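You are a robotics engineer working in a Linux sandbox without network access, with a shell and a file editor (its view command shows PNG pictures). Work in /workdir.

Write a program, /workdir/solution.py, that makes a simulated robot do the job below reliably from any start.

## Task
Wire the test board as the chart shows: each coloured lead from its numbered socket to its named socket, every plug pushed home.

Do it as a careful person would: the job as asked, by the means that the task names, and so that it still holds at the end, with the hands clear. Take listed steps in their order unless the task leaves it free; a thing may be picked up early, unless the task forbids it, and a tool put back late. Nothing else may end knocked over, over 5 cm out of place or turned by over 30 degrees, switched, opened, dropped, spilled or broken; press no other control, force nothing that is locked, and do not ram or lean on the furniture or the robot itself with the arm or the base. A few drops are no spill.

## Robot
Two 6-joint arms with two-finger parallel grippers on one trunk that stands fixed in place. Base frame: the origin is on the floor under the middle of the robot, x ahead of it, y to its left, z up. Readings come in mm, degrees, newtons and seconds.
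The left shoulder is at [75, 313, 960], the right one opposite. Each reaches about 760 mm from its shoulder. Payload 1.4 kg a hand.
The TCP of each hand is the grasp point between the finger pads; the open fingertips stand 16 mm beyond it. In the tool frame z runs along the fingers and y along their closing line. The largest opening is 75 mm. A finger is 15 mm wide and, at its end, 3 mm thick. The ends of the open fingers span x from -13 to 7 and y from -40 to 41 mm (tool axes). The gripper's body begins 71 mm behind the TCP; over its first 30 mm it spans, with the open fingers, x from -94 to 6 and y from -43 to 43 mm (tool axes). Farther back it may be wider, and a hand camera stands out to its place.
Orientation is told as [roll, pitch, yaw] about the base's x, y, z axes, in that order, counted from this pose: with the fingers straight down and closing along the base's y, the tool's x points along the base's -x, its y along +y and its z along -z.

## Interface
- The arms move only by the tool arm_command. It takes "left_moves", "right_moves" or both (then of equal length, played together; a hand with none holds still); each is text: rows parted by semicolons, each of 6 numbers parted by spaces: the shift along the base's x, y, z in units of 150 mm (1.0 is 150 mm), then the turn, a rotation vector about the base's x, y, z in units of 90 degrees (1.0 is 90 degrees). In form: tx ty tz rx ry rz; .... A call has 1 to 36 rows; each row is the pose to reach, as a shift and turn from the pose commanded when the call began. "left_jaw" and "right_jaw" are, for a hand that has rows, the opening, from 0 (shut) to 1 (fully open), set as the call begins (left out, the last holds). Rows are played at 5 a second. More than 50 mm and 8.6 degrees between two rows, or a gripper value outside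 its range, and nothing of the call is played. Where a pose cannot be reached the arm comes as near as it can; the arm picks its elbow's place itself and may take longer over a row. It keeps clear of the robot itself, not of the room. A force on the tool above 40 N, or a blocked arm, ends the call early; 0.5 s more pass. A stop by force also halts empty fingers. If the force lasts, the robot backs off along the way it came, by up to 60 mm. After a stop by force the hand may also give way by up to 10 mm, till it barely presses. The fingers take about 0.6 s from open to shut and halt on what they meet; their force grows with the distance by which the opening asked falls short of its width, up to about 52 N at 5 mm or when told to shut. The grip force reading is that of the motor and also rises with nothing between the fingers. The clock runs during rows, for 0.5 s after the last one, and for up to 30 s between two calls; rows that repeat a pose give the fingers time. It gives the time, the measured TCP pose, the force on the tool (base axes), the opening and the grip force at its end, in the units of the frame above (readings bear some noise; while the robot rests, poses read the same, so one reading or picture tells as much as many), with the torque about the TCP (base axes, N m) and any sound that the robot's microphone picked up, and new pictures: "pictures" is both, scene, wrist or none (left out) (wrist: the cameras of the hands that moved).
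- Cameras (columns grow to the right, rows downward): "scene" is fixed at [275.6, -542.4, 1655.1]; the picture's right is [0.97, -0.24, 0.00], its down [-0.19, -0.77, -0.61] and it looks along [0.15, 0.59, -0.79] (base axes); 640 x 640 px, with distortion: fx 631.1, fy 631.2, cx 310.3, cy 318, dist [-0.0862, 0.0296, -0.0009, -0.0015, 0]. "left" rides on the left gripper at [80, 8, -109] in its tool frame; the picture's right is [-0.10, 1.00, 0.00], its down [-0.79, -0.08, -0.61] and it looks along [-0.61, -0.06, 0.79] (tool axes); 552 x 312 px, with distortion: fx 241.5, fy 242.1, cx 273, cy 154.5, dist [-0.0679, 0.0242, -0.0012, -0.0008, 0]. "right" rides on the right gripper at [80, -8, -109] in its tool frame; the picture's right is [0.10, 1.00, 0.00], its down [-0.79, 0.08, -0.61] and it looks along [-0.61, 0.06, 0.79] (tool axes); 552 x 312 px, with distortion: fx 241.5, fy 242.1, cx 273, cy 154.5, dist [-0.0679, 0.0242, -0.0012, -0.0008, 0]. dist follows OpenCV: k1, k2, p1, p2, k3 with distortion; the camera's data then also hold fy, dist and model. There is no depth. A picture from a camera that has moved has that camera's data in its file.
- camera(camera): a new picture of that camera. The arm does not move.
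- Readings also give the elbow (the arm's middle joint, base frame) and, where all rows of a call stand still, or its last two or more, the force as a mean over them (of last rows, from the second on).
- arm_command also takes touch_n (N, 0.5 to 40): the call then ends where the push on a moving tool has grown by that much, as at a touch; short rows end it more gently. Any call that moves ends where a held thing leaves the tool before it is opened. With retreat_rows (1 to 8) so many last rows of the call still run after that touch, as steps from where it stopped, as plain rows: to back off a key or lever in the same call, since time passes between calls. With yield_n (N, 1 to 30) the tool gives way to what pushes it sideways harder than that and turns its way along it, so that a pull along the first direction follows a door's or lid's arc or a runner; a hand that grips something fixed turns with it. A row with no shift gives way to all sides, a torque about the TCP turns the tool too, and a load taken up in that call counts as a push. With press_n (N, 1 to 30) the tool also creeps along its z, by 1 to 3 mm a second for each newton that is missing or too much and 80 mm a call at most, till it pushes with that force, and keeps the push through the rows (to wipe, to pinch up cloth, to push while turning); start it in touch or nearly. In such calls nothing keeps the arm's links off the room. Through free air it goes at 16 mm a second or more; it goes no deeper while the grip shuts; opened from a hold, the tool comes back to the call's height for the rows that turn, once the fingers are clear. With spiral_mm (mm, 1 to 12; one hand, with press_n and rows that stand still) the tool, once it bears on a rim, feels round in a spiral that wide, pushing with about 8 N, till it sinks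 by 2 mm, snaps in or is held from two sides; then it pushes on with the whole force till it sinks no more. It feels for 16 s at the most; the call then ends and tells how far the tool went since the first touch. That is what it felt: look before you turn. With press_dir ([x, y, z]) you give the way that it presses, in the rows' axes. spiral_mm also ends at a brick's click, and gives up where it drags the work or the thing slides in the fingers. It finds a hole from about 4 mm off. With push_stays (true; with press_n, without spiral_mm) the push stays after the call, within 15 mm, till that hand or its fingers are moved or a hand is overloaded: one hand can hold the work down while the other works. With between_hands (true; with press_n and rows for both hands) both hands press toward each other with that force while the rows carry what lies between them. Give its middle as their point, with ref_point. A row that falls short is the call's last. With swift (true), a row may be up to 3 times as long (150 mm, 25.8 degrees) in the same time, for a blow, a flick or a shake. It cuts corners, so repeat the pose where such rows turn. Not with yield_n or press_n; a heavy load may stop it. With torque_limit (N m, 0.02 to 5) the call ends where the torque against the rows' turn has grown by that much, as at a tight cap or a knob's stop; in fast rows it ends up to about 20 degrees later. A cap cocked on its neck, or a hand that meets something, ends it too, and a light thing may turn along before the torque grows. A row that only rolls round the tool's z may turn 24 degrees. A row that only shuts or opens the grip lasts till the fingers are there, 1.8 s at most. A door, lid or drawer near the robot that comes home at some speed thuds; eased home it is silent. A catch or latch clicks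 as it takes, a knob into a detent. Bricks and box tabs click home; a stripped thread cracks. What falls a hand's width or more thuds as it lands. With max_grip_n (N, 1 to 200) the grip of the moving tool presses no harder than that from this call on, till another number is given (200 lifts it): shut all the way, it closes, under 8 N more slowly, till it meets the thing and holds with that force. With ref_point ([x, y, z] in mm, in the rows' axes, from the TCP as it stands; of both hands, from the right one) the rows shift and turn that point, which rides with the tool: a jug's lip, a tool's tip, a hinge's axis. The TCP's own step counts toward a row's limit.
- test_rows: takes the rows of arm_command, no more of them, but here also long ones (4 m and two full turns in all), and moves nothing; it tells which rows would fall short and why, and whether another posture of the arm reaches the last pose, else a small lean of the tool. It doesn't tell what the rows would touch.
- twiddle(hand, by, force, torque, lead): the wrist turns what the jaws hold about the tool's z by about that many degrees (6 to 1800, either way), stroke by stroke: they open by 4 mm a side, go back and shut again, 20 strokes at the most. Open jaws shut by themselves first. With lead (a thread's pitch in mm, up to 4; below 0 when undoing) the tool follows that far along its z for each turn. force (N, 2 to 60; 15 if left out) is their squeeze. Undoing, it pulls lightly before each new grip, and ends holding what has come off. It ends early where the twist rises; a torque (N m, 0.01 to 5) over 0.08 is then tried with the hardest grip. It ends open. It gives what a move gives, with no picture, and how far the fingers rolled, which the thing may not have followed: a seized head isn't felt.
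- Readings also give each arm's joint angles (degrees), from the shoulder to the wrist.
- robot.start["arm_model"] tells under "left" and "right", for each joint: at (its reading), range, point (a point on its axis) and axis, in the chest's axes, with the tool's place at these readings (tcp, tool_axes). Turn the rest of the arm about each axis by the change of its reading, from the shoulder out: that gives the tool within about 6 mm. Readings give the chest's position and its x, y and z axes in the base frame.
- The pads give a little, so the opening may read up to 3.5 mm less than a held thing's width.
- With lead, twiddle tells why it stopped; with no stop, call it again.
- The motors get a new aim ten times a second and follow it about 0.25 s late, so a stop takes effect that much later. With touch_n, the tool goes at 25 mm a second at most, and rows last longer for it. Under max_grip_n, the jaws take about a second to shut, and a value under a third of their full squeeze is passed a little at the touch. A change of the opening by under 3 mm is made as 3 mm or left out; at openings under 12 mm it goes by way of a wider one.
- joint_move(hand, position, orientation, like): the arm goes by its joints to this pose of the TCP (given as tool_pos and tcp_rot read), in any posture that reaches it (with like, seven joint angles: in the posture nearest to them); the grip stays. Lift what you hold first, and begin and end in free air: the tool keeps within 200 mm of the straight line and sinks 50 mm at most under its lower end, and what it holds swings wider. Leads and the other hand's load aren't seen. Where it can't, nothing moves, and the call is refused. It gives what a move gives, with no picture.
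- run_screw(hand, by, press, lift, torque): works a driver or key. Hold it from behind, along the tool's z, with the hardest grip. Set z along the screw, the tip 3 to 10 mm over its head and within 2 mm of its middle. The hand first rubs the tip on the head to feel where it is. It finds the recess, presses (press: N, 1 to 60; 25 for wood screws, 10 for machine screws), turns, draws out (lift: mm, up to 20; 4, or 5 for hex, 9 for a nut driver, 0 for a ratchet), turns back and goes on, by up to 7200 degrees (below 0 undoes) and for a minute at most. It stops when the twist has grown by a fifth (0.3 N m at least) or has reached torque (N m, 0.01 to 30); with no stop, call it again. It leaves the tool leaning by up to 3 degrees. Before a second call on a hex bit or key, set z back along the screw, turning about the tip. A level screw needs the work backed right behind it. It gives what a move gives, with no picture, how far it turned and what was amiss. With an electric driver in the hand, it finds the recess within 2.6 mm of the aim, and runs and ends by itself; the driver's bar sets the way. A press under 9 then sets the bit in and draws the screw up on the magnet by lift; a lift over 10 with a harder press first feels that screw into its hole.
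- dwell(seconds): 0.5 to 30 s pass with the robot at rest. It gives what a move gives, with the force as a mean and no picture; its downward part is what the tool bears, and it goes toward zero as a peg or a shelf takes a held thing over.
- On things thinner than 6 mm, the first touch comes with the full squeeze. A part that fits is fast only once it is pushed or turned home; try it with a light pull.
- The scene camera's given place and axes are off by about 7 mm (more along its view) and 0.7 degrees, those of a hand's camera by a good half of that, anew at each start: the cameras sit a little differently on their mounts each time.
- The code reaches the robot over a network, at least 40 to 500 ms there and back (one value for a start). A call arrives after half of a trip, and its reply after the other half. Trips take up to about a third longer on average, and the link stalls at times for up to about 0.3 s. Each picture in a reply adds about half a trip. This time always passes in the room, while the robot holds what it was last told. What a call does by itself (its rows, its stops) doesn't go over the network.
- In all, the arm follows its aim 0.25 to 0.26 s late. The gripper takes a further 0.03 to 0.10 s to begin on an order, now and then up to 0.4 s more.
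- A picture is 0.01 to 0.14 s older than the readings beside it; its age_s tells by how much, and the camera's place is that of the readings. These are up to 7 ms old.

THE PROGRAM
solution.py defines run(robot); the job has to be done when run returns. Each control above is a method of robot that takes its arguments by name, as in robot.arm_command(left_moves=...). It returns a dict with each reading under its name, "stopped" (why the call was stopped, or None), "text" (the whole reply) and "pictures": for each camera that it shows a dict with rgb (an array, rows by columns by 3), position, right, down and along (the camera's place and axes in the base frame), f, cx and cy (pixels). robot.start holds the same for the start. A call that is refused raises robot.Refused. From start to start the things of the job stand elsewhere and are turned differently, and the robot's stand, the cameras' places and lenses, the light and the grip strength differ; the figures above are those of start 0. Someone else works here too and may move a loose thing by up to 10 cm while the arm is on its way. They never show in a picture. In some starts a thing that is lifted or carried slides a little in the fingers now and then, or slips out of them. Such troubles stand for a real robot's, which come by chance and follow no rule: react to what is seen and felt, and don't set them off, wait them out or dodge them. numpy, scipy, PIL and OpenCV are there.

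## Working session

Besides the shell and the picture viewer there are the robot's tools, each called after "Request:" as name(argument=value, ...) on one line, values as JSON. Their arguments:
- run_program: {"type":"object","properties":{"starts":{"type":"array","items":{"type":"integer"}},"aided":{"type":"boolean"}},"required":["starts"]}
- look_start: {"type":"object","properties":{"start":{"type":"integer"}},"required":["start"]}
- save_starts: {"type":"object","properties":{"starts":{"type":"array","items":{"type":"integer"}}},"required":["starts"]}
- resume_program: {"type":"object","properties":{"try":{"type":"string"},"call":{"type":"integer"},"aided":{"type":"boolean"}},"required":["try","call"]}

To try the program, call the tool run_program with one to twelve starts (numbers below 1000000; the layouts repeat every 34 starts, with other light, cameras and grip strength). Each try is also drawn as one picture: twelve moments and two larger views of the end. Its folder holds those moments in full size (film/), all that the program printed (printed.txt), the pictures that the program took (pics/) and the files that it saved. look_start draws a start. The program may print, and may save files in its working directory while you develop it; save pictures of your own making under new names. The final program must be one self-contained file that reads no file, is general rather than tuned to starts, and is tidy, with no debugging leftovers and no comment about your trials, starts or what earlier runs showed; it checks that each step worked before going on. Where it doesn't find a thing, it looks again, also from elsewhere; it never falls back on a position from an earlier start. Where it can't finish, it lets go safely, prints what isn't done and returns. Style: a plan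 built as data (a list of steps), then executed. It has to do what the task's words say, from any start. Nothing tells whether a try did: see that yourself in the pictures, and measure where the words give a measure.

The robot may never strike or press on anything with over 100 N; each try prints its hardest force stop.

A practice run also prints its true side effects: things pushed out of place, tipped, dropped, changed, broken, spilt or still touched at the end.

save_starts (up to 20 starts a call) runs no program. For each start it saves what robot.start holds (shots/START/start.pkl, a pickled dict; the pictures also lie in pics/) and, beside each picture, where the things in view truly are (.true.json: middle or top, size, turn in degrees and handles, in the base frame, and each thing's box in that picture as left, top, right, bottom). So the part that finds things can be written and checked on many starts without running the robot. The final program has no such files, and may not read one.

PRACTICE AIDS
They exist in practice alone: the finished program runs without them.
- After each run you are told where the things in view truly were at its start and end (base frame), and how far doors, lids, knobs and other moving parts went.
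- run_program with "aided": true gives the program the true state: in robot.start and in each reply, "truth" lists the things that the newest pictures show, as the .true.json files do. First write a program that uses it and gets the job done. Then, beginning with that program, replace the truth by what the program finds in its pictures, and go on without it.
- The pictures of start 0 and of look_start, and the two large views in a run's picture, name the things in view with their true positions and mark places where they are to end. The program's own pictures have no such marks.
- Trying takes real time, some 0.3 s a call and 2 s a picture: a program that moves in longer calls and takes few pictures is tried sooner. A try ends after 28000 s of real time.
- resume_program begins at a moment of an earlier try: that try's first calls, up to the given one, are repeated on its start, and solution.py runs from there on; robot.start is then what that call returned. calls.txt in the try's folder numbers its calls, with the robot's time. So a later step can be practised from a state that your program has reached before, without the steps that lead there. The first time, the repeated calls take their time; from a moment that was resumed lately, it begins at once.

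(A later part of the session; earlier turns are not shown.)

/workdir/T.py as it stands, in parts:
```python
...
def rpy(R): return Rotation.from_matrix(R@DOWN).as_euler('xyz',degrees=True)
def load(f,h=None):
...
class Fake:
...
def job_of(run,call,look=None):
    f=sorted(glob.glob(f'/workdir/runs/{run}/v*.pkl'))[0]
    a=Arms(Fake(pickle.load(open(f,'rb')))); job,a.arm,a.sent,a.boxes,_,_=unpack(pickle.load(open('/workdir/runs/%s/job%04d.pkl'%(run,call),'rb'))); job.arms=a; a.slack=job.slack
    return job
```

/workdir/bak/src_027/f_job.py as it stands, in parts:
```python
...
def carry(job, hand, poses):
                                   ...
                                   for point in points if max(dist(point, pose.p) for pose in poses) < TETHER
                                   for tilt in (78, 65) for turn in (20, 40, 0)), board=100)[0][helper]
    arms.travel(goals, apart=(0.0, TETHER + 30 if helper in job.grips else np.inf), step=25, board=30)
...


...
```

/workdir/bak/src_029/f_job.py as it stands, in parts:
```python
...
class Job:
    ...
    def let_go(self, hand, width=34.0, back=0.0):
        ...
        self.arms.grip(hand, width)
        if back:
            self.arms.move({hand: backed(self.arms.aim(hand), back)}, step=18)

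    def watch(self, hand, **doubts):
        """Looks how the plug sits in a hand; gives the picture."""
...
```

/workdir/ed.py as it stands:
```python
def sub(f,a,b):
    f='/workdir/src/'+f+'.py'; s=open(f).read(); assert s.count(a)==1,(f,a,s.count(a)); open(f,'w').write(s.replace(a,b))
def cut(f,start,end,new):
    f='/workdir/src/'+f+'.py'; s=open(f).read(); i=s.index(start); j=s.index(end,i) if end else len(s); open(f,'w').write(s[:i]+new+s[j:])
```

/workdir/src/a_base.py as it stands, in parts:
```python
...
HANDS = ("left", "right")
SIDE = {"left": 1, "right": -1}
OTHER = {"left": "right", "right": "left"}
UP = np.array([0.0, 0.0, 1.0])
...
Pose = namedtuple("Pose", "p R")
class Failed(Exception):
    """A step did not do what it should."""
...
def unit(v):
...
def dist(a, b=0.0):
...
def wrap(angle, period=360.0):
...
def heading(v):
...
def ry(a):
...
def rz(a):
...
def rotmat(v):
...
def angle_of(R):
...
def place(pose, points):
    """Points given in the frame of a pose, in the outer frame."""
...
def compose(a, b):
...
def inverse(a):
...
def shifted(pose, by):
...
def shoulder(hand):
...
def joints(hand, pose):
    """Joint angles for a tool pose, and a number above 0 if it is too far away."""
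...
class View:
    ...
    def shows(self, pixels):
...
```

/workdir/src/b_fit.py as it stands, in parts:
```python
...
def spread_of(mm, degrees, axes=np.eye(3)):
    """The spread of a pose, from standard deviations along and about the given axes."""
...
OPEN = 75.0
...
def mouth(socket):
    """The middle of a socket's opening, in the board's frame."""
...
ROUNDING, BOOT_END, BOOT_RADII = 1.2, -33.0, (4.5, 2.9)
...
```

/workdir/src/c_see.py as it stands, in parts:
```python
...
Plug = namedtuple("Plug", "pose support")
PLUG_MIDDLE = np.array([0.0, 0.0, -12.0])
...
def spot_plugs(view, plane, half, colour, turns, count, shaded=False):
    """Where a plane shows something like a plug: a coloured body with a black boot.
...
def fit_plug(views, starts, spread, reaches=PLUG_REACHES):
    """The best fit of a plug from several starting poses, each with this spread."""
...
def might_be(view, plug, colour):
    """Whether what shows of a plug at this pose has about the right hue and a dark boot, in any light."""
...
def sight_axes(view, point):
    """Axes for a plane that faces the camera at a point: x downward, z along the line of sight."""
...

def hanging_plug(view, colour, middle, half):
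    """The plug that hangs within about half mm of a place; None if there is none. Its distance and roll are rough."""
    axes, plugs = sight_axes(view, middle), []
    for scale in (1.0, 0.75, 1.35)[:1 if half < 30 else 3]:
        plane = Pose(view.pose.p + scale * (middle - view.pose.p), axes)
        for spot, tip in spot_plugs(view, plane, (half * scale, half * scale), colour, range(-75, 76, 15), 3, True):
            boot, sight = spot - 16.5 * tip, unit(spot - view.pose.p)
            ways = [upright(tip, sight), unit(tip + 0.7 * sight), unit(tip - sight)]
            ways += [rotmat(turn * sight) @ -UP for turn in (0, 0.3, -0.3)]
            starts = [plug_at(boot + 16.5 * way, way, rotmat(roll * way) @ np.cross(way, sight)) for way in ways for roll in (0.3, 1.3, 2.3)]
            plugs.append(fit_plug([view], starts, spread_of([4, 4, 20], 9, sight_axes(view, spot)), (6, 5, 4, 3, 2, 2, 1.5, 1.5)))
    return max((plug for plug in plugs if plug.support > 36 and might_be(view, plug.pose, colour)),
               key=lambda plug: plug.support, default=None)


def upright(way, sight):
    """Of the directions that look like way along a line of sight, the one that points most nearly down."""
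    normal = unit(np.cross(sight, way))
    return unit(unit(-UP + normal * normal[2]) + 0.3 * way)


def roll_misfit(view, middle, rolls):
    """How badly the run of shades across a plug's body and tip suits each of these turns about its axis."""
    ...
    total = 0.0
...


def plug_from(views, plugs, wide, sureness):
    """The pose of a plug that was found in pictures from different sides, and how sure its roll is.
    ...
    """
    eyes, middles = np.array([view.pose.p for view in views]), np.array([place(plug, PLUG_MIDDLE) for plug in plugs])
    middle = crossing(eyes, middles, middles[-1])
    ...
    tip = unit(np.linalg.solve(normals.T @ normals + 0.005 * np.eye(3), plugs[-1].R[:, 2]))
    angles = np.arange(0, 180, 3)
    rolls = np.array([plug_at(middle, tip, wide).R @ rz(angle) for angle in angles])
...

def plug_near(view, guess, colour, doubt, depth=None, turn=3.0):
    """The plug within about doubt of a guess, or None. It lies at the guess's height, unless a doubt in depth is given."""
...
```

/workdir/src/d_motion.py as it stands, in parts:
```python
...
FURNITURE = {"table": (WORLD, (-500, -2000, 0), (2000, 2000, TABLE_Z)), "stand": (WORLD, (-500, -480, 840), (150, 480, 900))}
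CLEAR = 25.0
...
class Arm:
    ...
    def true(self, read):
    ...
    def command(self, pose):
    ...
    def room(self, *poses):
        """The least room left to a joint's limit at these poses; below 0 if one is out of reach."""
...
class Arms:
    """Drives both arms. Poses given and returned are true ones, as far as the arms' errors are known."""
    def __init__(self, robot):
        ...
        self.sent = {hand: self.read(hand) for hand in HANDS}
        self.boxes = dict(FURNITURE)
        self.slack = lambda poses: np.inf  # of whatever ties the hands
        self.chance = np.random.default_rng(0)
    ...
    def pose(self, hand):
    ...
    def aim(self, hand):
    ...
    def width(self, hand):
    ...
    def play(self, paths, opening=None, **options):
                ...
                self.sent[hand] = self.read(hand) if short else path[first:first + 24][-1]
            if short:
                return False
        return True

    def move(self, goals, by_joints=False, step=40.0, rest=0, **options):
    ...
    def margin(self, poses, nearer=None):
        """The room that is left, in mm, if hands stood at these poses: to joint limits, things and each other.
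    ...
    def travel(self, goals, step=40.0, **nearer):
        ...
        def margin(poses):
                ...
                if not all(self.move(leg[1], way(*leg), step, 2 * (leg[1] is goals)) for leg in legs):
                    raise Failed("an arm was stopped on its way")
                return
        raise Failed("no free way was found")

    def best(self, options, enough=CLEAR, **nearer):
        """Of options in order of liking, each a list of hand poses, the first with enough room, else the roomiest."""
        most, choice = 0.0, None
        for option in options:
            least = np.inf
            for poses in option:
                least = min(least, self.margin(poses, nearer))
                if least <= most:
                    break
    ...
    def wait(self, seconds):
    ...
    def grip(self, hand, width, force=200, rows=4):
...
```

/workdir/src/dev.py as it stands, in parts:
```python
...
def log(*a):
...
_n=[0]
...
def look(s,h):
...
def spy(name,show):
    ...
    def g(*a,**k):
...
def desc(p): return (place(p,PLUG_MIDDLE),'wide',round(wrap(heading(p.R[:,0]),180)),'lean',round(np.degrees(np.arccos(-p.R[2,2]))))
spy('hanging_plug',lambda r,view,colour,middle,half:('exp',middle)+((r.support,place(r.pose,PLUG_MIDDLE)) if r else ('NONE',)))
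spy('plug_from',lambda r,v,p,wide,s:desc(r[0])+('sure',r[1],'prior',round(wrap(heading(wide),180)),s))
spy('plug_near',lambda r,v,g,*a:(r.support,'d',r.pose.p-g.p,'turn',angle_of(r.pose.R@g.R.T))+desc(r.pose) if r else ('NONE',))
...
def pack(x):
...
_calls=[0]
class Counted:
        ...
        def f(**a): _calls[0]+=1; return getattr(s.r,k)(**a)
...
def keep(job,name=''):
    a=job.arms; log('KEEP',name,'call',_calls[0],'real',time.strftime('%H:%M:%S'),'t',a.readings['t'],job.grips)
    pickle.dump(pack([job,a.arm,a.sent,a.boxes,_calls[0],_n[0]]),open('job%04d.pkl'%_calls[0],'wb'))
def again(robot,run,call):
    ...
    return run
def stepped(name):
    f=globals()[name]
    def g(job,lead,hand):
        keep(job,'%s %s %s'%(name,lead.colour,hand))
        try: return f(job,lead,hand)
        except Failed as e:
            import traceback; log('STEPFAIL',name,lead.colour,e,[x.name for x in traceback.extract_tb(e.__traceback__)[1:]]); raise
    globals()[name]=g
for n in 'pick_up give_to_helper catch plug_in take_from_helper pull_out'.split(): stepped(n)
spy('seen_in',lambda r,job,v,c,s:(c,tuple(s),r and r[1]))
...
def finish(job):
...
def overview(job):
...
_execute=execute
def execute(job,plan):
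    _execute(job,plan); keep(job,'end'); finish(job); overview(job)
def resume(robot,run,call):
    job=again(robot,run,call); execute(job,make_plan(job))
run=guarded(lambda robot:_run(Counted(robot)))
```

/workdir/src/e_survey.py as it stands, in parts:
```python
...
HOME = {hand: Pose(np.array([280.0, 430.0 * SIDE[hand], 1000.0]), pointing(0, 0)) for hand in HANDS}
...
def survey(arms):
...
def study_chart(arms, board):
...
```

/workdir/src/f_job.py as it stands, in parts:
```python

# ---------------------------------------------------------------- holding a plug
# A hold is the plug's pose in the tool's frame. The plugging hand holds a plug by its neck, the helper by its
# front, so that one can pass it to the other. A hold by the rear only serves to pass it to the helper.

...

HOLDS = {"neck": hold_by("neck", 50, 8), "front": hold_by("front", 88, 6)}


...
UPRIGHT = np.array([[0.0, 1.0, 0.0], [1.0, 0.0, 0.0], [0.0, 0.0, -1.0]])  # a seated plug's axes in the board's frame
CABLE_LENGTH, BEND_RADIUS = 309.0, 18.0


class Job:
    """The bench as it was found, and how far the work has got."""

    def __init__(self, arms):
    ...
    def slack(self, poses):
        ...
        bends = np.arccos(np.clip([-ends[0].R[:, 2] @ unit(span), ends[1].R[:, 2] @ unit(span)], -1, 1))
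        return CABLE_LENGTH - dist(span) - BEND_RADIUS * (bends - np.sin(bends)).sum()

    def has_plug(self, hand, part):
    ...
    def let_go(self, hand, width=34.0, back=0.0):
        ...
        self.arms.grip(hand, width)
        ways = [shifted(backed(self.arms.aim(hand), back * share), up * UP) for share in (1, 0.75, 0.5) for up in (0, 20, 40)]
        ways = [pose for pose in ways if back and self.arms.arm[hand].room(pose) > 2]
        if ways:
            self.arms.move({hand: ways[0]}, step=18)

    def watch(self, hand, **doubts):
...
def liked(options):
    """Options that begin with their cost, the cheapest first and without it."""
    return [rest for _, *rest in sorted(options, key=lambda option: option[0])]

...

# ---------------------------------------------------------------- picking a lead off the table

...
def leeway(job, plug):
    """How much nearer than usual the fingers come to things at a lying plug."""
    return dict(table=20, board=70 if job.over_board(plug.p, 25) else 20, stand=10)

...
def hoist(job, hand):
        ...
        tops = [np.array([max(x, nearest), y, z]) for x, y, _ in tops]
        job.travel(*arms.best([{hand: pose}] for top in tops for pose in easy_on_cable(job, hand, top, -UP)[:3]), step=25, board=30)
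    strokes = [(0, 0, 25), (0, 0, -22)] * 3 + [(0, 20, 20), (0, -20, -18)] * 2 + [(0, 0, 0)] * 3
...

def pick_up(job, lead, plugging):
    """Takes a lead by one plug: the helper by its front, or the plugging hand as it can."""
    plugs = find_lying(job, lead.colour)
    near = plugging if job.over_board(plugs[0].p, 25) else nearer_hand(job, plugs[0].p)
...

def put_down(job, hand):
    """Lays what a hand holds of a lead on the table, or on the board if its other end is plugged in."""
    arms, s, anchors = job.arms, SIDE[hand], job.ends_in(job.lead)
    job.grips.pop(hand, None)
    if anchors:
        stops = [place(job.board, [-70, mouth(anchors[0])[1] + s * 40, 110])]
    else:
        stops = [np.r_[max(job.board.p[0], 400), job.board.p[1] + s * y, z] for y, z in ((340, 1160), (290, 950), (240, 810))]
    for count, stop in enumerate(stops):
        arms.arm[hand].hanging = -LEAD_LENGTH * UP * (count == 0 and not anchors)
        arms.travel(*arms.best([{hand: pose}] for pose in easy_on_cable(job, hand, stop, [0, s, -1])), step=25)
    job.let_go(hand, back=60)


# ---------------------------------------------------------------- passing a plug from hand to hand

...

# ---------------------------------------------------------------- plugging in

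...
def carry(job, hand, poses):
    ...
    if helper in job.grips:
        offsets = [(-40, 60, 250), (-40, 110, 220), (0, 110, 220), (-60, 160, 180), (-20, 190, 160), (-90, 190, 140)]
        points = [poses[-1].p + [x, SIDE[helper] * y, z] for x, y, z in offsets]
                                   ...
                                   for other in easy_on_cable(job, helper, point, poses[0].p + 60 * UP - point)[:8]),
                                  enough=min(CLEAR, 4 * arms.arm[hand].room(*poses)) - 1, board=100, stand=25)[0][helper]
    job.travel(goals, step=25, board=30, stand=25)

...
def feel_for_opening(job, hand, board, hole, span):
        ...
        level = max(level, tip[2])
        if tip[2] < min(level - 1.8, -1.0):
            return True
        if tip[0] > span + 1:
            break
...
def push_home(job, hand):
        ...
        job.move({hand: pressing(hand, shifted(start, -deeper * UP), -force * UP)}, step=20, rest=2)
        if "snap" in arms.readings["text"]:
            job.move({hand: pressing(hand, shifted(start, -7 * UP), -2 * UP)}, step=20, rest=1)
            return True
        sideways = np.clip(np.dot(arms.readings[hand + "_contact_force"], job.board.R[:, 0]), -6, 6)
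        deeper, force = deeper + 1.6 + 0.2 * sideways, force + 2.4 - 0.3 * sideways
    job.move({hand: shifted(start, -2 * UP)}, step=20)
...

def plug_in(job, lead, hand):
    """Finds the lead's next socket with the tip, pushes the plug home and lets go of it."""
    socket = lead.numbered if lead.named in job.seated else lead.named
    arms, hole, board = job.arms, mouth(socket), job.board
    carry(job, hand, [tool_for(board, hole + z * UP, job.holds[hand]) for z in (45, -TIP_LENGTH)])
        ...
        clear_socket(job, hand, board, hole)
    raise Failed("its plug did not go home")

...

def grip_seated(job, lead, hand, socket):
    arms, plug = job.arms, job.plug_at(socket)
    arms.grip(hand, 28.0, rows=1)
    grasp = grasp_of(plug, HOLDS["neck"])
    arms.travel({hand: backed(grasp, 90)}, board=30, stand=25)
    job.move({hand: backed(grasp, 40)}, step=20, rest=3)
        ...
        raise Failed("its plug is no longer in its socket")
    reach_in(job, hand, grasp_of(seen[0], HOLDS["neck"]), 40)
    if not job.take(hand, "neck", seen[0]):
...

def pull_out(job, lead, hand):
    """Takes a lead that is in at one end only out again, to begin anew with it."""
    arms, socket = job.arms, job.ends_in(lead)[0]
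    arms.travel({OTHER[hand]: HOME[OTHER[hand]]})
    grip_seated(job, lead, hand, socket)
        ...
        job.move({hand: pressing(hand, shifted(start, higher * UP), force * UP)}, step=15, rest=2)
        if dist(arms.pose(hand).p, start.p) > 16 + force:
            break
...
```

```bash
cd /workdir && python3 - <<'EOF'
s=open('src/f_job.py').read()
M='\n\n# ---------------------------------------------------------------- '
i,j,k=(s.index(M+t) for t in ('picking a lead','passing a plug','plugging in'))
open('src/f_job.py','w').write(s[:i]); open('src/g_pick.py','w').write(s[i:j]); open('src/h_pass.py','w').write(s[j:k]); open('src/i_plug.py','w').write(s[k:])
import os; os.rename('src/g_plan.py','src/j_plan.py')
from ed import *
# ---- holds
sub('f_job','''HOLDS = {"neck": hold_by("neck", 50, 8), "front": hold_by("front", 88, 6)}
''','''def pad_span(hold):
    """From where to where along a held plug, counted from its shoulder, the pads cross its axis."""
    pad = place(inverse(hold), PAD)
    off = dist(pad[:, :2])
    return np.percentile(pad[off < off.min() + 3, 2], [0, 100])


def crosswise(hold):
    """Whether the fingers are on the plug's wide faces."""
    return abs(hold.R[1, 0]) < 0.7
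''')
sub('f_job','''        return CABLE_LENGTH - dist(span) - BEND_RADIUS * (bends - np.sin(bends)).sum()
''','''        spare = CABLE_LENGTH - dist(span) - BEND_RADIUS * (bends - np.sin(bends)).sum()
        return min(spare, dist(span) - SHORTEST_SPAN) if len(self.holds) == 2 else spare
''')
sub('f_job','''CABLE_LENGTH, BEND_RADIUS = 309.0, 18.0
''','''CABLE_LENGTH, BEND_RADIUS = 309.0, 18.0
SHORTEST_SPAN = 110.0  # between two hands; with less, the cable winds round their fingers
''')
sub('f_job','''        ways = [shifted(backed(self.arms.aim(hand), back * share), up * UP) for share in (1, 0.75, 0.5) for up in (0, 20, 40)]
        ways = [pose for pose in ways if back and self.arms.arm[hand].room(pose) > 2]
        if ways:
            self.arms.move({hand: ways[0]}, step=18)
''','''        if back:
            ways = [shifted(backed(self.arms.aim(hand), back * share), up * UP) for share in (1, 0.7, 0.4) for up in (0, 20, 40)]
            self.arms.move({hand: max(ways, key=lambda pose: min(self.arms.margin({hand: pose}, CLOSE_WORK), 10))}, step=18)
''')
sub('f_job','''

class Job:''','''CLOSE_WORK = dict(board=100, table=100, hands=100)


class Job:''')
# ---- resync
sub('d_motion','''        self.boxes = dict(FURNITURE)
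''','''        self.adrift = set()  # hands whose aim is in doubt since a stop
        self.boxes = dict(FURNITURE)
''')
sub('d_motion','''            if short:
                return False
''','''            if short:
                self.adrift.update(paths)
                return False
''')
sub('d_motion','''                    raise Failed("an arm was stopped on its way")
                return
        raise Failed("no free way was found")
''','''                    raise Failed("an arm was stopped on its way")
                return self.realign(goals)
        raise Failed("no free way was found")

    def realign(self, goals):
        """A stop under load leaves the robot's own aim off the one that is kept here; in free air that shows."""
        for hand in self.adrift & set(goals):
            self.adrift.remove(hand)
            self.wait(0.5)
            self.sent[hand] = self.read(hand)
            self.move({hand: goals[hand]}, rest=1)
''')
# ---- hanging plug vision
cut('c_see','def hanging_plug(','def upright(','''def hanging_plug(view, colour, middle, half):
    """The plug that hangs near a place, within half mm (up or down, sideways); None if there is none.

    Its distance and roll are rough.
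    """
    def fitted(boot, ways, scales):
        sight = unit(boot - view.pose.p)
        starts = [plug_at(view.pose.p + scale * (boot - view.pose.p) + 16.5 * way, way, rotmat(roll * way) @ np.cross(way, sight))
                  for scale in scales for way in ways for roll in (0.3, 1.3, 2.3)]
        return fit_plug([view], starts, spread_of([4, 4, 20], 9, sight_axes(view, boot)), (6, 5, 4, 3, 2, 2, 1.5, 1.5))

    facing, plugs = unit((middle - view.pose.p) * [1, 1, 0]), []
    plane = Pose(middle, np.c_[-UP, np.cross(facing, -UP), facing])
    for spot, tip in spot_plugs(view, plane, half, colour, range(-75, 76, 15), 4, True):
        ways = [tip, unit(tip + facing), unit(tip - facing)] + [rotmat(turn * facing) @ -UP for turn in (0, 0.3, -0.3)]
        plug = fitted(spot - 16.5 * tip, ways, (0.9, 1.1))
        plugs += [plug, fitted(place(plug.pose, [0, 0, -28.5]), [plug.pose.R[:, 2]], (0.8, 0.9, 1.0, 1.1, 1.25))]
    return max((plug for plug in plugs if plug.support > 36 and might_be(view, plug.pose, colour)),
               key=lambda plug: plug.support, default=None)


''')
cut('c_see','def upright(','def roll_misfit(','')
cut('c_see','def plug_from(','    eyes, middles =','''def plug_from(views, plugs):
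    """The pose of a plug that was found in pictures from different sides; its roll may be a quarter turn off."""
''')
cut('c_see','    angles = np.arange(0, 180, 3)','def plug_near(','''    rolls = np.array([plug_at(middle, tip, plugs[-1].R[:, 0]).R @ rz(angle) for angle in range(0, 180, 3)])
    seen = [point + sight * ((middle - point) @ sight) for point, sight in zip(middles, sights)]
    misfit = sum(roll_misfit(*pair, rolls) for pair in zip(views, seen))
    return plug_at(seen[-1], tip, rolls[misfit.argmin(), :, 0])


''')
EOF
cat > src/h_pass.py <<'EOF'


# ---------------------------------------------------------------- passing a plug from hand to hand

LEAD_LENGTH = 365.0  # from the fingers to the plug that hangs from them
STAGE = np.array([420.0, 0.0, 1320.0])  # where a lead is hung from: between the arms, high over the board
SIDELONG = np.array([90, 75, 102, 60])  # rolls of the plugging hand that let a cable fall over its inner finger


def bend(hold, pose, way):
    """How far the cable has to bend, from a hand at this pose, to run a given way."""
    return np.degrees(np.arccos(np.clip(-pose.R @ hold.R[:, 2] @ unit(way), -1, 1)))


def easy_on_cable(job, hand, point, way, rolls=range(-120, 121, 30)):
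    """Poses of a hand at a point, first the easy ones in which its cable leaves the given way."""
    poses = [facing(hand, point, *angles) for angles in itertools.product(range(-60, 61, 20), (20, 40, 60, 80, 95, 110), rolls)]
    return [pose for pose, in liked((strain(job.arms, hand, pose) + bend(job.holds[hand], pose, way) / 2, pose) for pose in poses)]


def meeting_points(job, taker):
    """Places for the hands to meet at: high enough for a lead to hang free, or within reach of its seated end."""
    anchors = job.ends_in(job.lead)
    if not anchors:
        return [STAGE - [x, 0, z] for z in (60, 120) for x in (0, 40, -40)]
    anchor = job.plug_at(anchors[0]).p
    points = [anchor + [x, y, z] for x in (-100, -60, -140, -20, 20) for y in range(-160, 161, 40) for z in (190, 160, 130)]
    return sorted((point for point in points if dist(point, anchor) < 240),
                  key=lambda point: dist(point, [440, 20 * SIDE[taker], 1000]))[:20]


def meeting(job, taker, wanted, rolls):
    """Poses of both hands in which the taker has the giver's plug in the wanted hold."""
    arms, giver = job.arms, OTHER[taker]
    given, tail = job.holds[giver], UP if job.ends_in(job.lead) else -UP
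    flips = [flip for flip in (0, 180) if (given.R @ rz(flip))[2, 1] * wanted.R[2, 1] < 0.15]
    options = []
    for rank, point in enumerate(meeting_points(job, taker)):
        for angles in itertools.product(range(-30, 91, 12), range(0, 121, 12), rolls):
            grasp = facing(taker, point, *angles)
            cost = 3 * rank + bend(wanted, grasp, tail) / 2 + strain(arms, taker, grasp)
            holds = [grasp_of(compose(grasp, wanted), given, flip) for flip in flips if cost < np.inf]
            options += [(cost + strain(arms, giver, hold), hold, grasp) for hold in holds]
        if sum(option[0] < 110 for option in options) > 30:
            break
    return arms.best(([{giver: hold, taker: backed(grasp, by)} for by in (0, 70)] for hold, grasp in liked(options)), hands=40)[0]


def hand_over(job, taker, part, wanted, rolls):
    """One hand takes the plug that the other holds, which then lets go."""
    arms, giver = job.arms, OTHER[taker]
    job.watch(giver, across=1.5, along=3.0, slant=8.0)
    opening = 26.0 if crosswise(job.holds[giver]) else 30.0
    arms.grip(taker, opening, rows=1)
    poses = meeting(job, taker, wanted, rolls)
    job.travel({giver: poses[giver], taker: backed(poses[taker], 70)}, step=25)
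    job.watch(giver, slant=4.0)
    rear, front = pad_span(job.holds[giver])
    clear = np.clip(-rear - 5 + 2 * crosswise(job.holds[giver]), 0, 5) if part == "neck" else -np.clip(front + 10, 0, 3)
    for more in (0.0, 1.5, 3.0):
        plug = job.plug_of(giver)
        flip = min((0, 180), key=lambda flip: angle_of(grasp_of(plug, wanted, flip).R @ poses[taker].R.T))
        for doubt, depth, by in ((14, 4.0, 25), (3, 2.0, 0)):
            seen = plug_near(arms.look(taker), plug, job.lead.colour, doubt, depth, 2.0)
            if not seen:
                raise Failed("the plug was not seen in the other hand")
            plug = seen.pose
            grasp = grasp_of(backed(plug, clear + (more if part == "neck" else -more)), wanted, flip)
            if by:
                job.move({taker: backed(grasp, by)}, step=20, rest=3)
        reach_in(job, taker, grasp, 25)
        if job.take(taker, part, plug):
            hanging = arms.arm[giver].hanging
            job.let_go(giver, opening, back=70)
            arms.arm[taker].hanging = hanging
            return job.check_grips()
        job.let_go(taker, opening, back=60)
    raise Failed("the plug could not be handed over")


def give_to_helper(job, step):
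    hand_over(job, OTHER[step.hand], "front", hold_by("front", 88, 6), range(-105, 106, 15))


def take_from_helper(job, step):
    rolls = range(-45, 46, 15) if job.ends_in(step.lead) else SIDE[step.hand] * SIDELONG
    hand_over(job, step.hand, "neck", step.hold, rolls)
    if job.ends_in(step.lead):
        job.travel({OTHER[step.hand]: HOME[OTHER[step.hand]]})


def leave_to_helper(job, step):
    """With both ends in hand, the helper draws the lead up and the plugging hand lets its end hang."""
    hand, helper = step.hand, OTHER[step.hand]
    lows = easy_on_cable(job, hand, STAGE + [0, 40 * SIDE[hand], -320], UP)[:4]
    highs = easy_on_cable(job, helper, STAGE - 50 * UP, -UP)[:8]
    job.travel(*job.arms.best([{hand: low, helper: high}] for low in lows for high in highs), step=25, board=30)
    job.let_go(hand, back=80)
    job.arms.arm[helper].hanging = -LEAD_LENGTH * UP


# ---------------------------------------------------------------- catching the hanging end

def hang_lead(job, hand):
    """The plugging hand holds its lead up; gives the place where the other plug should hang."""
    job.arms.arm[hand].hanging = -LEAD_LENGTH * UP
    poses = easy_on_cable(job, hand, STAGE + [0, 20 * SIDE[hand], 0], -UP, SIDE[hand] * SIDELONG)
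    job.travel(*job.arms.best(([{hand: pose}] for pose in poses), hands=200), step=25)
    plug = job.plug_of(hand)
    return place(plug, (BOOT_END - BEND_RADIUS) * UP) - (CABLE_LENGTH + 5) * UP


def face_hanging(job, hand, middle, turns, back):
    """Turns a hand's camera on a place in the air, from one of several sides; gives the turn that it took."""
    poses = [(turn, facing(hand, middle, turn, tilt)) for tilt in (75, 85, 60) for turn in turns]
    poses = [(turn, Pose(pose.p - pose.R @ [-0.2 * back, 0, back], pose.R)) for turn, pose in poses]
    goal = job.arms.best([{hand: pose}] for _, pose in poses)[0]
    job.travel(goal)
    return next(turn for turn, pose in poses if pose is goal[hand])


def still_plug(job, hand, middle, half):
    """Watches a hanging plug until it has stopped swinging; gives the last picture and the plug, or None for it."""
    sights = []
    for count in range(14):
        view = job.arms.look(hand)
        plug = hanging_plug(view, job.lead.colour, middle, half)
        if not plug:
            break
        sights.append(unit(place(plug.pose, PLUG_MIDDLE) - view.pose.p))
        if count % 2 == 0:
            time.sleep(job.arms.chance.uniform(0, 0.4))
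        elif dist(*sights[-2:]) * dist(plug.pose.p, view.pose.p) < 1.2:
            break
        else:
            job.arms.wait(5.0)
    return view, plug


def find_hanging(job, hand, middle):
    """Finds the hanging plug from two sides."""
    job.arms.grip(hand, OPEN, rows=1)
    for turns, higher, back in (((-30, 45), 15, 100), ((45, -30), 30, 130), ((5, 25), 110, 130)):
        first_turn = face_hanging(job, hand, middle + higher * UP, turns, back)
        view, first = still_plug(job, hand, middle + higher * UP, (0.7 * back, 0.45 * back))
        if first:
            near = place(first.pose, PLUG_MIDDLE)
            face_hanging(job, hand, near, [turn for turn in (10, 20, 0, 45, -30) if abs(turn - first_turn) > 28], 55)
            views = [view, job.arms.look(hand)]
            second = hanging_plug(views[1], job.lead.colour, near, (20, 25))
            if second:
                return plug_from(views, [first.pose, second.pose])
    raise Failed("the hanging plug was not found")


def catch(job, step):
    """The helper takes the plug that hangs from the plugging hand by its front, across either side."""
    arms, holder, hand = job.arms, step.hand, OTHER[step.hand]
    middle = hang_lead(job, holder)
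    for _ in range(4):
        plug = find_hanging(job, hand, middle)
        arms.arm[holder].hanging = place(plug, PLUG_MIDDLE) - arms.pose(holder).p
        grasps = [(abs(slant - 100) / 2 + flip % 180 / 5, grasp_of(plug, hold_by("front", slant, 8), flip))
                  for slant in range(60, 121, 10) for flip in range(0, 360, 90)]
        grasps = liked((cost + strain(arms, hand, grasp), grasp) for cost, grasp in grasps)
        grasp = arms.best(([{hand: backed(grasp, by)} for by in (0, 60)] for grasp, in grasps), hands=100)[0][hand]
        arms.grip(hand, 40.0, rows=1)
        job.travel({hand: backed(grasp, 60)}, hands=25)
        job.move({hand: backed(grasp, 28)}, step=20, rest=3)
        closer = plug_near(arms.look(hand), plug, step.lead.colour, 6, 1.0)
        if closer:
            reach_in(job, hand, compose(compose(closer.pose, inverse(plug)), grasp), 28)
            if job.take(hand, "front", closer.pose) and arms.width(hand) > NARROW_SIDE[0]:
                arms.arm[holder].hanging = np.zeros(3)
                return job.move({holder: shifted(arms.aim(holder), [0, 90 * SIDE[holder], -120])}, step=25)
        job.let_go(hand, 40.0, back=60)
    raise Failed("the hanging plug could not be taken")
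EOF
cat > src/j_plan.py <<'EOF'


# ---------------------------------------------------------------- the plan

# A step is due when so many ends of its lead are plugged in, and the hands hold it by just these parts.
# Its hand is the plugging hand, which is to bring a plug to the socket in that hold.
Step = namedtuple("Step", "action lead hand socket hold ends grips")

FAILURES_PER_LEAD = 9
SLANTS = (35, 40, 30, 45, 25, 50, 20)


def neck_hold(job, hand, socket):
    """The hold in which a hand has most ease at a socket, and the room that it has there."""
    options = []
    for slant in SLANTS:
        hold = hold_by("neck", slant, 8)
        high, low = (tool_for(job.board, mouth(socket) + z * UP, hold) for z in (45, -TIP_LENGTH))
        rooms = [job.arms.margin({hand: pose}, CLOSE_WORK) for pose in (high, low, backed(low, 40))]
        options.append((hold, min(CLEAR, 4 * job.arms.arm[hand].room(pressing(hand, low, -25 * UP)), *rooms)))
    return max(options, key=lambda option: option[1])


def plugging_hand(job, lead):
    """The hand that reaches a lead's sockets better."""
    def cost(hand):
        sockets = (lead.named, lead.numbered)
        return sum(abs(job.plug_at(socket).p[1] - shoulder(hand)[1]) - 20 * neck_hold(job, hand, socket)[1] for socket in sockets)

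    return min(HANDS, key=cost)


def make_plan(job):
    """The steps for all leads, from the ends of the board toward its middle; the last three of each undo mishaps."""
    plan = []
    for lead in sorted(job.leads, key=lambda lead: -abs(mouth(lead.named)[1]) - abs(mouth(lead.numbered)[1])):
        hand = plugging_hand(job, lead)
        helper = OTHER[hand]
        first, second = ((lead, hand, socket, neck_hold(job, hand, socket)[0]) for socket in (lead.named, lead.numbered))
        plan += [Step(pick_up, *first, 0, {}),
                 Step(give_to_helper, *first, 0, {hand: "rear"}),
                 Step(take_from_helper, *first, 0, {helper: "front"}),
                 Step(catch, *first, 0, {hand: "neck"}),
                 Step(plug_in, *first, 0, {hand: "neck", helper: "front"}),
                 Step(take_from_helper, *second, 1, {helper: "front"}),
                 Step(plug_in, *second, 1, {hand: "neck"}),
                 Step(leave_to_helper, *first, 0, {hand: "rear", helper: "front"}),
                 Step(give_to_helper, *second, 1, {hand: "rear"}),
                 Step(pull_out, *first, 1, {})]
    return plan


def regroup(job, plugging, let_all_go):
    """After a failure: backs the hands off, and frees those that have no good hold."""
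    arms = job.arms
    for hand in (plugging, OTHER[plugging]):
        if hand in job.grips and (let_all_go or not job.has_plug(hand, job.grips[hand])):
            if arms.width(hand) > 1.5 and OTHER[hand] not in job.grips:
                try:
                    put_down(job, hand)
                except Failed:
                    pass
            job.let_go(hand)
        elif hand not in job.grips:
            job.let_go(hand)
    for hand in HANDS:
        if hand not in job.grips:
            withdraw(job, hand)


def withdraw(job, hand):
    """Takes an empty hand home, first back out of any tight place."""
    arms = job.arms
    for _ in range(4):
        here = arms.aim(hand)
        if arms.margin({hand: here}) > 15:
            break
        ways = [shifted(backed(here, back), up * UP) for back, up in ((40, 0), (30, 25), (0, 40), (15, -30))]
        arms.move({hand: max(ways, key=lambda pose: arms.margin({hand: pose}))}, step=15)
    try:
        arms.travel({hand: HOME[hand]})
    except Failed:
        pass


def execute(job, plan):
    """Runs whichever step is due first, until none is."""
    failures = {lead: [] for lead in job.leads}
    while True:
        step = next((step for step in plan if len(failures[step.lead]) < FAILURES_PER_LEAD
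                     and (step.ends, step.grips) == (len(job.ends_in(step.lead)), job.grips)), None)
        if step is None:
            return
        job.lead = step.lead
        try:
            step.action(job, step)
        except Failed as reason:
            print(f"{step.lead.colour} lead: {reason}")
            failed = failures[step.lead]
            failed.append(step.action)
            regroup(job, step.hand, failed[-2:] == [step.action] * 2 or len(failed) == FAILURES_PER_LEAD)


def run(robot):
    job = Job(Arms(robot))
    job.set_board(survey(job.arms))
    chart, job.leads = study_chart(job.arms, job.board)
    job.set_chart(chart)
    scan_table(job, BESIDE_BOARD)
    execute(job, make_plan(job))
    for hand in HANDS:
        withdraw(job, hand)
    for lead in job.leads:
        if len(job.ends_in(lead)) < 2:
            print(f"not done: the {lead.colour} lead")
EOF
python3 - <<'EOF'
from ed import *
sub('f_job','''    """Options that begin with their cost, the cheapest first and without it."""
    return [rest for _, *rest in sorted(options, key=lambda option: option[0])]''','''    """Options that begin with their cost, the cheapest first and without it; those of endless cost are left out."""
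    return [rest for cost, *rest in sorted(options, key=lambda option: option[0]) if cost < np.inf]''')
sub('g_pick','def pick_up(job, lead, plugging):\n    """Takes a lead by one plug: the helper by its front, or the plugging hand as it can."""\n','def pick_up(job, step):\n    """Takes a lead by one plug: the helper by its front, or the plugging hand as it can."""\n    lead, plugging = step.lead, step.hand\n')
sub('g_pick',' else 20, stand=10)',' else 20)')
cut('g_pick','def put_down(','    job.let_go(hand, back=60)\n','''def put_down(job, hand):
    """Lays what a hand holds of a lead out on the table, or on the board if its other end is plugged in."""
    arms, s, anchors = job.arms, SIDE[hand], job.ends_in(job.lead)
    job.grips.pop(hand, None)
    if anchors:
        stops = [(place(job.board, [-90, mouth(anchors[0])[1] + s * 40, 60]), (1, 0, 1))]
    else:
        x, y = max(job.board.p[0] - 90, 310), job.board.p[1]
        stops = [((x + 170, y + s * 400, 1160), -UP), ((x + 130, y + s * 360, 950), (1, s, -2)), ((x, y + s * 260, 790), (2, s, 0))]
    for count, (stop, way) in enumerate(stops):
        arms.arm[hand].hanging = -LEAD_LENGTH * UP * (count == 0 and not anchors)
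        arms.travel(*arms.best(([{hand: pose}] for pose in easy_on_cable(job, hand, np.array(stop), way)), enough=12), step=25)
''')
sub('i_plug','[(-40, 60, 250), (-40, 110, 220), (0, 110, 220), (-60, 160, 180), (-20, 190, 160), (-90, 190, 140)]','[(-30, 160, 190), (10, 160, 190), (-30, 190, 160), (-80, 170, 160), (20, 200, 140), (-30, 120, 220)]')
sub('i_plug',', board=100, stand=25)',', board=100)')
sub('i_plug','step=25, board=30, stand=25)','step=25, board=30)')
sub('i_plug','''def plug_in(job, lead, hand):
    """Finds the lead's next socket with the tip, pushes the plug home and lets go of it."""
    socket = lead.numbered if lead.named in job.seated else lead.named
''','''def plug_in(job, step):
    """Finds the socket with the tip, pushes the plug home and lets go of it."""
    lead, hand, socket = step.lead, step.hand, step.socket
''')
sub('i_plug','''    raise Failed("its plug did not go home")''','''    job.grips[hand] = "rear"
    raise Failed("its plug did not go home")''')
sub('i_plug','''        if tip[2] < min(level - 1.8, -1.0):
''','''        blocked = np.dot(arms.readings[hand + "_contact_force"], board.R[:, 0]) < -7
        if tip[2] < min(level - (1.2 if blocked else 1.8), -1.0):
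''')
sub('i_plug','''        if tip[0] > span + 1:''','''        if tip[0] > span + 1 or np.dot(arms.readings[hand + "_contact_force"], board.R[:, 0]) < -11:''')
sub('i_plug','''        if "snap" in arms.readings["text"]:''','''        felt = arms.readings[hand + "_contact_force"]
        if "snap" in arms.readings["text"]:''')
sub('i_plug','''        sideways = np.clip(np.dot(arms.readings[hand + "_contact_force"], job.board.R[:, 0]), -6, 6)
''','''        if dist(felt) > 29:
            break
        sideways = np.clip(np.dot(felt, job.board.R[:, 0]), -6, 6)
''')
sub('i_plug','def grip_seated(job, lead, hand, socket):','def grip_seated(job, lead, hand, socket, hold):')
sub('i_plug','grasp = grasp_of(plug, HOLDS["neck"])','grasp = grasp_of(plug, hold)')
sub('i_plug','arms.travel({hand: backed(grasp, 90)}, board=30, stand=25)','arms.travel({hand: shifted(backed(grasp, 40), 50 * UP)}, board=30)')
sub('i_plug','grasp_of(seen[0], HOLDS["neck"])','grasp_of(seen[0], hold)')
sub('i_plug','def pull_out(job, lead, hand):','def pull_out(job, step):')
sub('i_plug','arms, socket = job.arms, job.ends_in(lead)[0]\n','arms, lead, hand, socket = job.arms, step.lead, step.hand, job.ends_in(step.lead)[0]\n')
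sub('i_plug','grip_seated(job, lead, hand, socket)\n    start','grip_seated(job, lead, hand, socket, step.hold)\n    start')
sub('i_plug','if dist(arms.pose(hand).p, start.p) > 16 + force:','if "pop" in arms.readings["text"]:')
sub('dev','''spy('plug_from',lambda r,v,p,wide,s:desc(r[0])+('sure',r[1],'prior',round(wrap(heading(wide),180)),s))''','''spy('plug_from',lambda r,v,p:desc(r))''')
sub('dev','''    def g(job,lead,hand):
        keep(job,'%s %s %s'%(name,lead.colour,hand))
        try: return f(job,lead,hand)
        except Failed as e:
''','''    def g(job,step):
        lead=step.lead; keep(job,'%s %s %s'%(name,lead.colour,step.hand))
        if _fails[0]>=MAXFAIL: raise Enough()
        try: return f(job,step)
        except Failed as e:
            _fails[0]+=1
''')
sub('dev','def stepped(name):','''class Enough(Exception): pass
_fails=[0]; MAXFAIL=3
_print=print
def print(*a,**k):
    if k: _print(*a,**k)
def stepped(name):''')
sub('dev',"take_from_helper pull_out'","take_from_helper pull_out leave_to_helper'")
sub('dev','''    _execute(job,plan); keep(job,'end'); finish(job); overview(job)''','''    log('PLAN',[(s.lead.colour[:2],s.hand[0],round(slant_of(s.hold))) for s in plan if s.action is plug_in])
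    try: _execute(job,plan)
    except Enough: return
    keep(job,'end'); finish(job); overview(job)''')
sub('dev','pickle.dump(pack([job,a.arm,a.sent,a.boxes,_calls[0],_n[0]])','job.adrift=a.adrift; pickle.dump(pack([job,a.arm,a.sent,a.boxes,_calls[0],_n[0]])')
sub('dev','job.arms=a; a.slack=job.slack\n','job.arms=a; a.slack=job.slack; a.adrift=getattr(job,"adrift",set())\n')
sub('dev','job=again(robot,run,call); execute(job,make_plan(job))','''job=again(robot,run,call); a=job.arms; kept=dict(a.sent),job.holds,{h:a.arm[h].hanging for h in HANDS}
    job.holds={}
    for h in HANDS: a.sent[h]=a.arm[h].command(HOME[h]); a.arm[h].hanging=np.zeros(3)
    plan=make_plan(job); a.sent,job.holds=kept[:2]
    for h in HANDS: a.arm[h].hanging=kept[2][h]
    execute(job,sorted(plan,key=lambda s:s.lead!=job.lead) if job.grips else plan)''')
EOF
cat > dry.py <<'EOF'
# kinematic dry run of the mid-air and plugging steps on all boards
exec(open('T.py').read())
import traceback
B=np.load('boards.npy'); J0=job_of('028_start0',88)
G=globals()
def read(s,h): return s.sent[h] if hasattr(s,'sent') else HOME[h]
Arms.read=read
V=os.environ.get('V'); NOTE=[]
def play(s,paths,opening=None,**o):
    for h,p in paths.items():
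        if min(s.arm[h].room(x) for x in p)<0: raise Failed('row out of reach %s %s'%(h,joints(h,p[-1])[0]))
        s.sent[h]=s.arm[h].command(p[-1])
        if opening and h in opening: s.readings[h+'_gripper_width']=opening[h] or 15.2
        if V and not opening: print('   ',sys._getframe(2).f_code.co_name,h[0],p[-1].p,rpy(p[-1].R),'q',joints(h,p[-1])[0].round())
    s.readings['text']='snap pop'; s.t+=len(p)/5+.8
    return True
Arms.play=play; Arms.look=lambda s,h:None; Arms.settle=lambda s,h,g,*a:s.move({h:g})
Job.watch=lambda s,h,**k:None; Job.board_in=lambda s,v:s.board
def take(job,hand,part,plug):
    hold=compose(inverse(job.arms.pose(hand)),plug); job.arms.grip(hand,0); job.grips[hand]=part; job.holds[hand]=hold
    if part=='front' and SHOW: NOTE.append('%s%d'%('x' if crosswise(hold) else '=',slant_of(hold)))
    return True
Job.take=take; SHOW=os.environ.get('SHOW')
G['plug_near']=lambda v,g,*a:Plug(g,50)
def still_plug(job,hand,middle,half):
    job.P=plug_at(middle+rng.normal(0,10,3),unit(-UP+rng.normal(0,.15,3)),rz(rng.uniform(0,180))[:,0]); return job,Plug(job.P,50)
hanging_plug=lambda v,*a:Plug(job.P,50)
plug_from=lambda v,p:job.P
def feel_for_opening(job,hand,board,hole,span):
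    job.move({hand:tool_for(board,hole-3*UP,job.holds[hand])}); return True
check_socket=lambda *a:None
rng=np.random.default_rng(int(os.environ.get('SEED',1)))
def setup(k):
    a=Arms(Fake({'left_gripper_width':30,'right_gripper_width':30,'left_contact_force':[0,0,0],'right_contact_force':[0,0,0]})); a.t=0
    for h in HANDS: a.arm[h].offset=rng.normal(0,1,6)*[.5,.5,.5,3,3,3]; a.sent[h]=a.arm[h].command(HOME[h])
    job=Job(a); job.set_board(Pose(np.r_[B[k][:2]+[-6,7],755],np.eye(3))); job.set_chart(Pose(place(job.board,[235,0,-15]),ry(30))); job.leads=J0.leads
    return job
def flipped(h,a): return compose(h,Pose(np.zeros(3),rz(a)))
if __name__=='__main__':
  for k in [int(a) for a in sys.argv[1:]]:
    out=[]; t0=time.process_time(); job=setup(k); a=job.arms; plan=make_plan(job)
    for n in range(0,80,10)[:int(os.environ.get('N',8))]:
        steps=plan[n:n+10]; h=steps[0].hand; o=OTHER[h]; job.lead=steps[0].lead; job.grips={}; job.holds={}; NOTE.clear()
        for x in HANDS: a.sent[x]=a.arm[x].command(HOME[x]); a.arm[x].hanging=np.zeros(3)
        rear=rng.random()<.5; g=h if rear else o; sl=rng.choice([-65,-65,-75,-85,90,100,110]+[-50,120,136]*rear)
        job.grips[g]='rear' if rear else 'front'; job.holds[g]=flipped(hold_by(job.grips[g],sl,4.5),180*(sl>0)+90*(rng.random()<.15)); a.readings[g+'_gripper_width']=15
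        a.sent[g]=a.arm[g].command(easy_on_cable(job,g,np.array([400,300*SIDE[g],1260.]),-UP)[0]); a.arm[g].hanging=-LEAD_LENGTH*UP
        name='%s%s%d/%d'%(job.lead.colour[:2],h[0].upper(),slant_of(steps[4].hold).round(),slant_of(steps[6].hold).round())
        try:
            for s in steps[2-rear:7]:
                if V: print(s.action.__name__)
                s.action(job,s)
            a.travel(HOME); out.append(name+''.join(NOTE))
        except Failed as e: out.append('\n  %s FAIL %s sl %s %s %s\n'%(name,e,sl,NOTE,[x.name for x in traceback.extract_tb(e.__traceback__)[1:]]))
    print(k,B[k][:2],' '.join(out),'%.0fs'%(time.process_time()-t0),flush=True)
EOF
(SHOW=1 python3 dry.py 0 4 6 > v/d1.txt 2>&1 &  SHOW=1 python3 dry.py 2 30 11 > v/d2.txt 2>&1; wait); cat v/d1.txt v/d2.txt
```

```text
0 [484.  52.] grL35/35=88x90 yeR35/35=88=89 
  reL35/35 FAIL row out of reach left [  9.8   1.7 136.  -92.   29.3 -61.6] sl -85 ['=89'] ['catch', 'move', 'move', 'play']
 
  brR35/35 FAIL row out of reach right [  9.8   1.7 136.  -92.   29.3 -61.6] sl 100 ['x79'] ['catch', 'move', 'move', 'play']
 
  orL35/35 FAIL row out of reach left [  9.8   1.7 136.  -92.   29.3 -61.6] sl 110 ['x79'] ['catch', 'move', 'move', 'play']
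 
  whR40/35 FAIL row out of reach right [  9.8   1.7 136.  -92.   29.3 -61.6] sl -65 ['=88', '=70'] ['catch', 'move', 'move', 'play']
 blL35/35=88=89 
  puL35/35 FAIL row out of reach left [  9.8   1.7 136.  -92.   29.3 -61.6] sl -85 ['x80'] ['catch', 'move', 'move', 'play']
 18s
4 [340. 176.] 
  grL35/20 FAIL row out of reach left [  9.8   1.7 136.  -92.   29.3 -61.6] sl 120 ['=87', 'x99'] ['catch', 'move', 'move', 'play']
 
  yeL35/20 FAIL row out of reach left [  9.8   1.7 136.  -92.   29.3 -61.6] sl 120 ['=87', 'x90'] ['catch', 'move', 'move', 'play']
 
  reL35/20 FAIL row out of reach left [  9.8   1.7 136.  -92.   29.3 -61.6] sl -85 ['x100'] ['catch', 'move', 'move', 'play']
 
  brL35/20 FAIL row out of reach left [  9.8   1.7 136.  -92.   29.3 -61.6] sl 120 ['=88', '=90'] ['catch', 'move', 'move', 'play']
 
  orL35/20 FAIL row out of reach left [  9.8   1.7 136.  -92.   29.3 -61.6] sl -85 ['=80'] ['catch', 'move', 'move', 'play']
 whL35/20=88=90 
  blL35/20 FAIL row out of reach left [  9.8   1.7 136.  -92.   29.3 -61.6] sl 136 ['=88', '=80'] ['catch', 'move', 'move', 'play']
 
  puL35/20 FAIL row out of reach left [  9.8   1.7 136.  -92.   29.3 -61.6] sl 110 ['=90'] ['catch', 'move', 'move', 'play']
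 21s
6 [470.  32.] 
  grL35/35 FAIL row out of reach left [  9.8   1.7 136.  -92.   29.3 -61.6] sl 136 ['=87', 'x99'] ['catch', 'move', 'move', 'play']
 
  yeR35/35 FAIL row out of reach right [  9.8   1.7 136.  -92.   29.3 -61.6] sl 100 ['=80'] ['catch', 'move', 'move', 'play']
 
  reL35/35 FAIL row out of reach left [  9.8   1.7 136.  -92.   29.3 -61.6] sl -75 ['x90'] ['catch', 'move', 'move', 'play']
 
  brR35/35 FAIL row out of reach right [  9.8   1.7 136.  -92.   29.3 -61.6] sl -85 ['=90'] ['catch', 'move', 'move', 'play']
 
  orL35/35 FAIL row out of reach left [  9.8   1.7 136.  -92.   29.3 -61.6] sl 110 ['=88', '=100'] ['catch', 'move', 'move', 'play']
 
  whR35/35 FAIL row out of reach right [  9.8   1.7 136.  -92.   29.3 -61.6] sl 100 ['=87', 'x90'] ['catch', 'move', 'move', 'play']
 
  blL35/35 FAIL no pose with room enough was found sl -65 [] ['take_from_helper', 'hand_over', 'meeting', 'best']
 
  puR35/35 FAIL row out of reach right [  9.8   1.7 136.  -92.   29.3 -61.6] sl 110 ['=88', '=90'] ['catch', 'move', 'move', 'play']
 18s
2 [398.  56.] grL35/35=88x90 yeR35/35=88=89 
  reL35/35 FAIL row out of reach left [  9.8   1.7 136.  -92.   29.3 -61.6] sl -85 ['=89'] ['catch', 'move', 'move', 'play']
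 
  brR35/35 FAIL row out of reach right [  9.8   1.7 136.  -92.   29.3 -61.6] sl 100 ['x79'] ['catch', 'move', 'move', 'play']
 
  orL35/35 FAIL row out of reach left [  9.8   1.7 136.  -92.   29.3 -61.6] sl 110 ['x79'] ['catch', 'move', 'move', 'play']
 whL35/35=88=80 blL35/35=88=89 
  puL35/35 FAIL row out of reach left [  9.8   1.7 136.  -92.   29.3 -61.6] sl -85 ['x80'] ['catch', 'move', 'move', 'play']
 19s
30 [378.  90.] 
  grL35/35 FAIL row out of reach left [  9.8   1.7 136.  -92.   29.3 -61.6] sl 120 ['=87', 'x99'] ['catch', 'move', 'move', 'play']
 
  yeR35/35 FAIL row out of reach right [  9.8   1.7 136.  -92.   29.3 -61.6] sl 120 ['=88', '=90'] ['catch', 'move', 'move', 'play']
 
  reL35/35 FAIL row out of reach left [  9.8   1.7 136.  -92.   29.3 -61.6] sl -85 ['x100'] ['catch', 'move', 'move', 'play']
 
  brR35/35 FAIL row out of reach right [  9.8   1.7 136.  -92.   29.3 -61.6] sl 120 ['=88', 'x80'] ['catch', 'move', 'move', 'play']
 
  orL35/35 FAIL row out of reach left [  9.8   1.7 136.  -92.   29.3 -61.6] sl -85 ['=80'] ['catch', 'move', 'move', 'play']
 whL35/35=88=90 
  blL35/35 FAIL row out of reach left [  9.8   1.7 136.  -92.   29.3 -61.6] sl 136 ['=88', '=80'] ['catch', 'move', 'move', 'play']
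 
  puL35/35 FAIL row out of reach left [  9.8   1.7 136.  -92.   29.3 -61.6] sl 110 ['=90'] ['catch', 'move', 'move', 'play']
 24s
11 [366.  62.] 
  grL35/25 FAIL row out of reach left [  9.8   1.7 136.  -92.   29.3 -61.6] sl 136 ['=87', 'x99'] ['catch', 'move', 'move', 'play']
 
  yeR35/25 FAIL row out of reach right [  9.8   1.7 136.  -92.   29.3 -61.6] sl 100 ['=80'] ['catch', 'move', 'move', 'play']
 
  reL35/25 FAIL row out of reach left [  9.8   1.7 136.  -92.   29.3 -61.6] sl -75 ['x90'] ['catch', 'move', 'move', 'play']
 
  brR35/25 FAIL row out of reach right [  9.8   1.7 136.  -92.   29.3 -61.6] sl -85 ['=90'] ['catch', 'move', 'move', 'play']
 
  orL35/25 FAIL row out of reach left [  9.8   1.7 136.  -92.   29.3 -61.6] sl 110 ['=88', '=100'] ['catch', 'move', 'move', 'play']
 
  whL35/25 FAIL row out of reach left [  9.8   1.7 136.  -92.   29.3 -61.6] sl 100 ['=87', '=90'] ['catch', 'move', 'move', 'play']
 
  blL35/25 FAIL no pose with room enough was found sl -65 [] ['take_from_helper', 'hand_over', 'meeting', 'best']
 
  puL35/25 FAIL row out of reach left [  9.8   1.7 136.  -92.   29.3 -61.6] sl 110 ['=88', '=80'] ['catch', 'move', 'move', 'play']
 22s
```

```bash
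cd /workdir && python3 - <<'EOF'
from ed import *
sub('h_pass','''                return job.move({holder: shifted(arms.aim(holder), [0, 90 * SIDE[holder], -120])}, step=25)
''','''                aside = easy_on_cable(job, holder, STAGE + [0, 110 * SIDE[holder], -130], -UP, SIDE[holder] * SIDELONG)
                return job.travel(*arms.best([{holder: pose}] for pose in aside), step=25)
''')
EOF
cat > t3.py <<'EOF'
__name__='x'
exec(open('dry.py').read())
job=setup(0); a=job.arms; job.lead=job.leads[0]
for h in HANDS: a.arm[h].offset*=0
for want in (35,40,45):
  for cross in (0,90):
    row=[]
    for sl in (-60,-65,-75,-85,80,90,110):
        job.holds={'right':flipped(hold_by('front',sl,4.5),180*(sl>0)+cross)}; a.readings['right_gripper_width']=15; a.arm['right'].hanging=-LEAD_LENGTH*UP
        try:
            r=meeting(job,'left',hold_by('neck',want,8),SIDELONG)
            row.append('%d: %.0f (%.0f %.0f)'%(sl,a.margin(r,dict(hands=40)),a.arm['left'].room(r['left']),a.arm['right'].room(r['right'])))
        except Failed: row.append('%d: -'%sl)
    print(want,cross,*row)
EOF
python3 t3.py; python3 - <<'EOF'
import json,glob
t=json.load(open(glob.glob('/workdir/shots/3/pics/*scene.true.json')[0]))
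t=t if isinstance(t,list) else list(t.values())[0]
print([ (x['name'],x.get('centre'),x.get('yaw')) for x in t][:16])
EOF
```

```text
35 0 -60: 49 (25 59) -65: 49 (25 57) -75: 49 (25 47) -85: 49 (25 27) 80: 47 (48 27) 90: 48 (48 25) 110: 50 (32 28)
35 90 -60: - -65: - -75: - -85: - 80: - 90: - 110: -
40 0 -60: 50 (25 58) -65: 49 (25 52) -75: 49 (25 41) -85: 49 (29 50) 80: 48 (48 26) 90: 49 (32 30) 110: 50 (32 26)
40 90 -60: - -65: - -75: - -85: - 80: - 90: - 110: -
45 0 -60: 50 (25 52) -65: 49 (25 47) -75: 49 (29 49) -85: 49 (29 44) 80: 48 (48 25) 90: 49 (32 29) 110: 50 (32 25)
45 90 -60: - -65: - -75: - -85: - 80: - 90: - 110: -Traceback (most recent call last):
  File "<stdin>", line 4, in <module>
TypeError: 'float' object is not iterable
```

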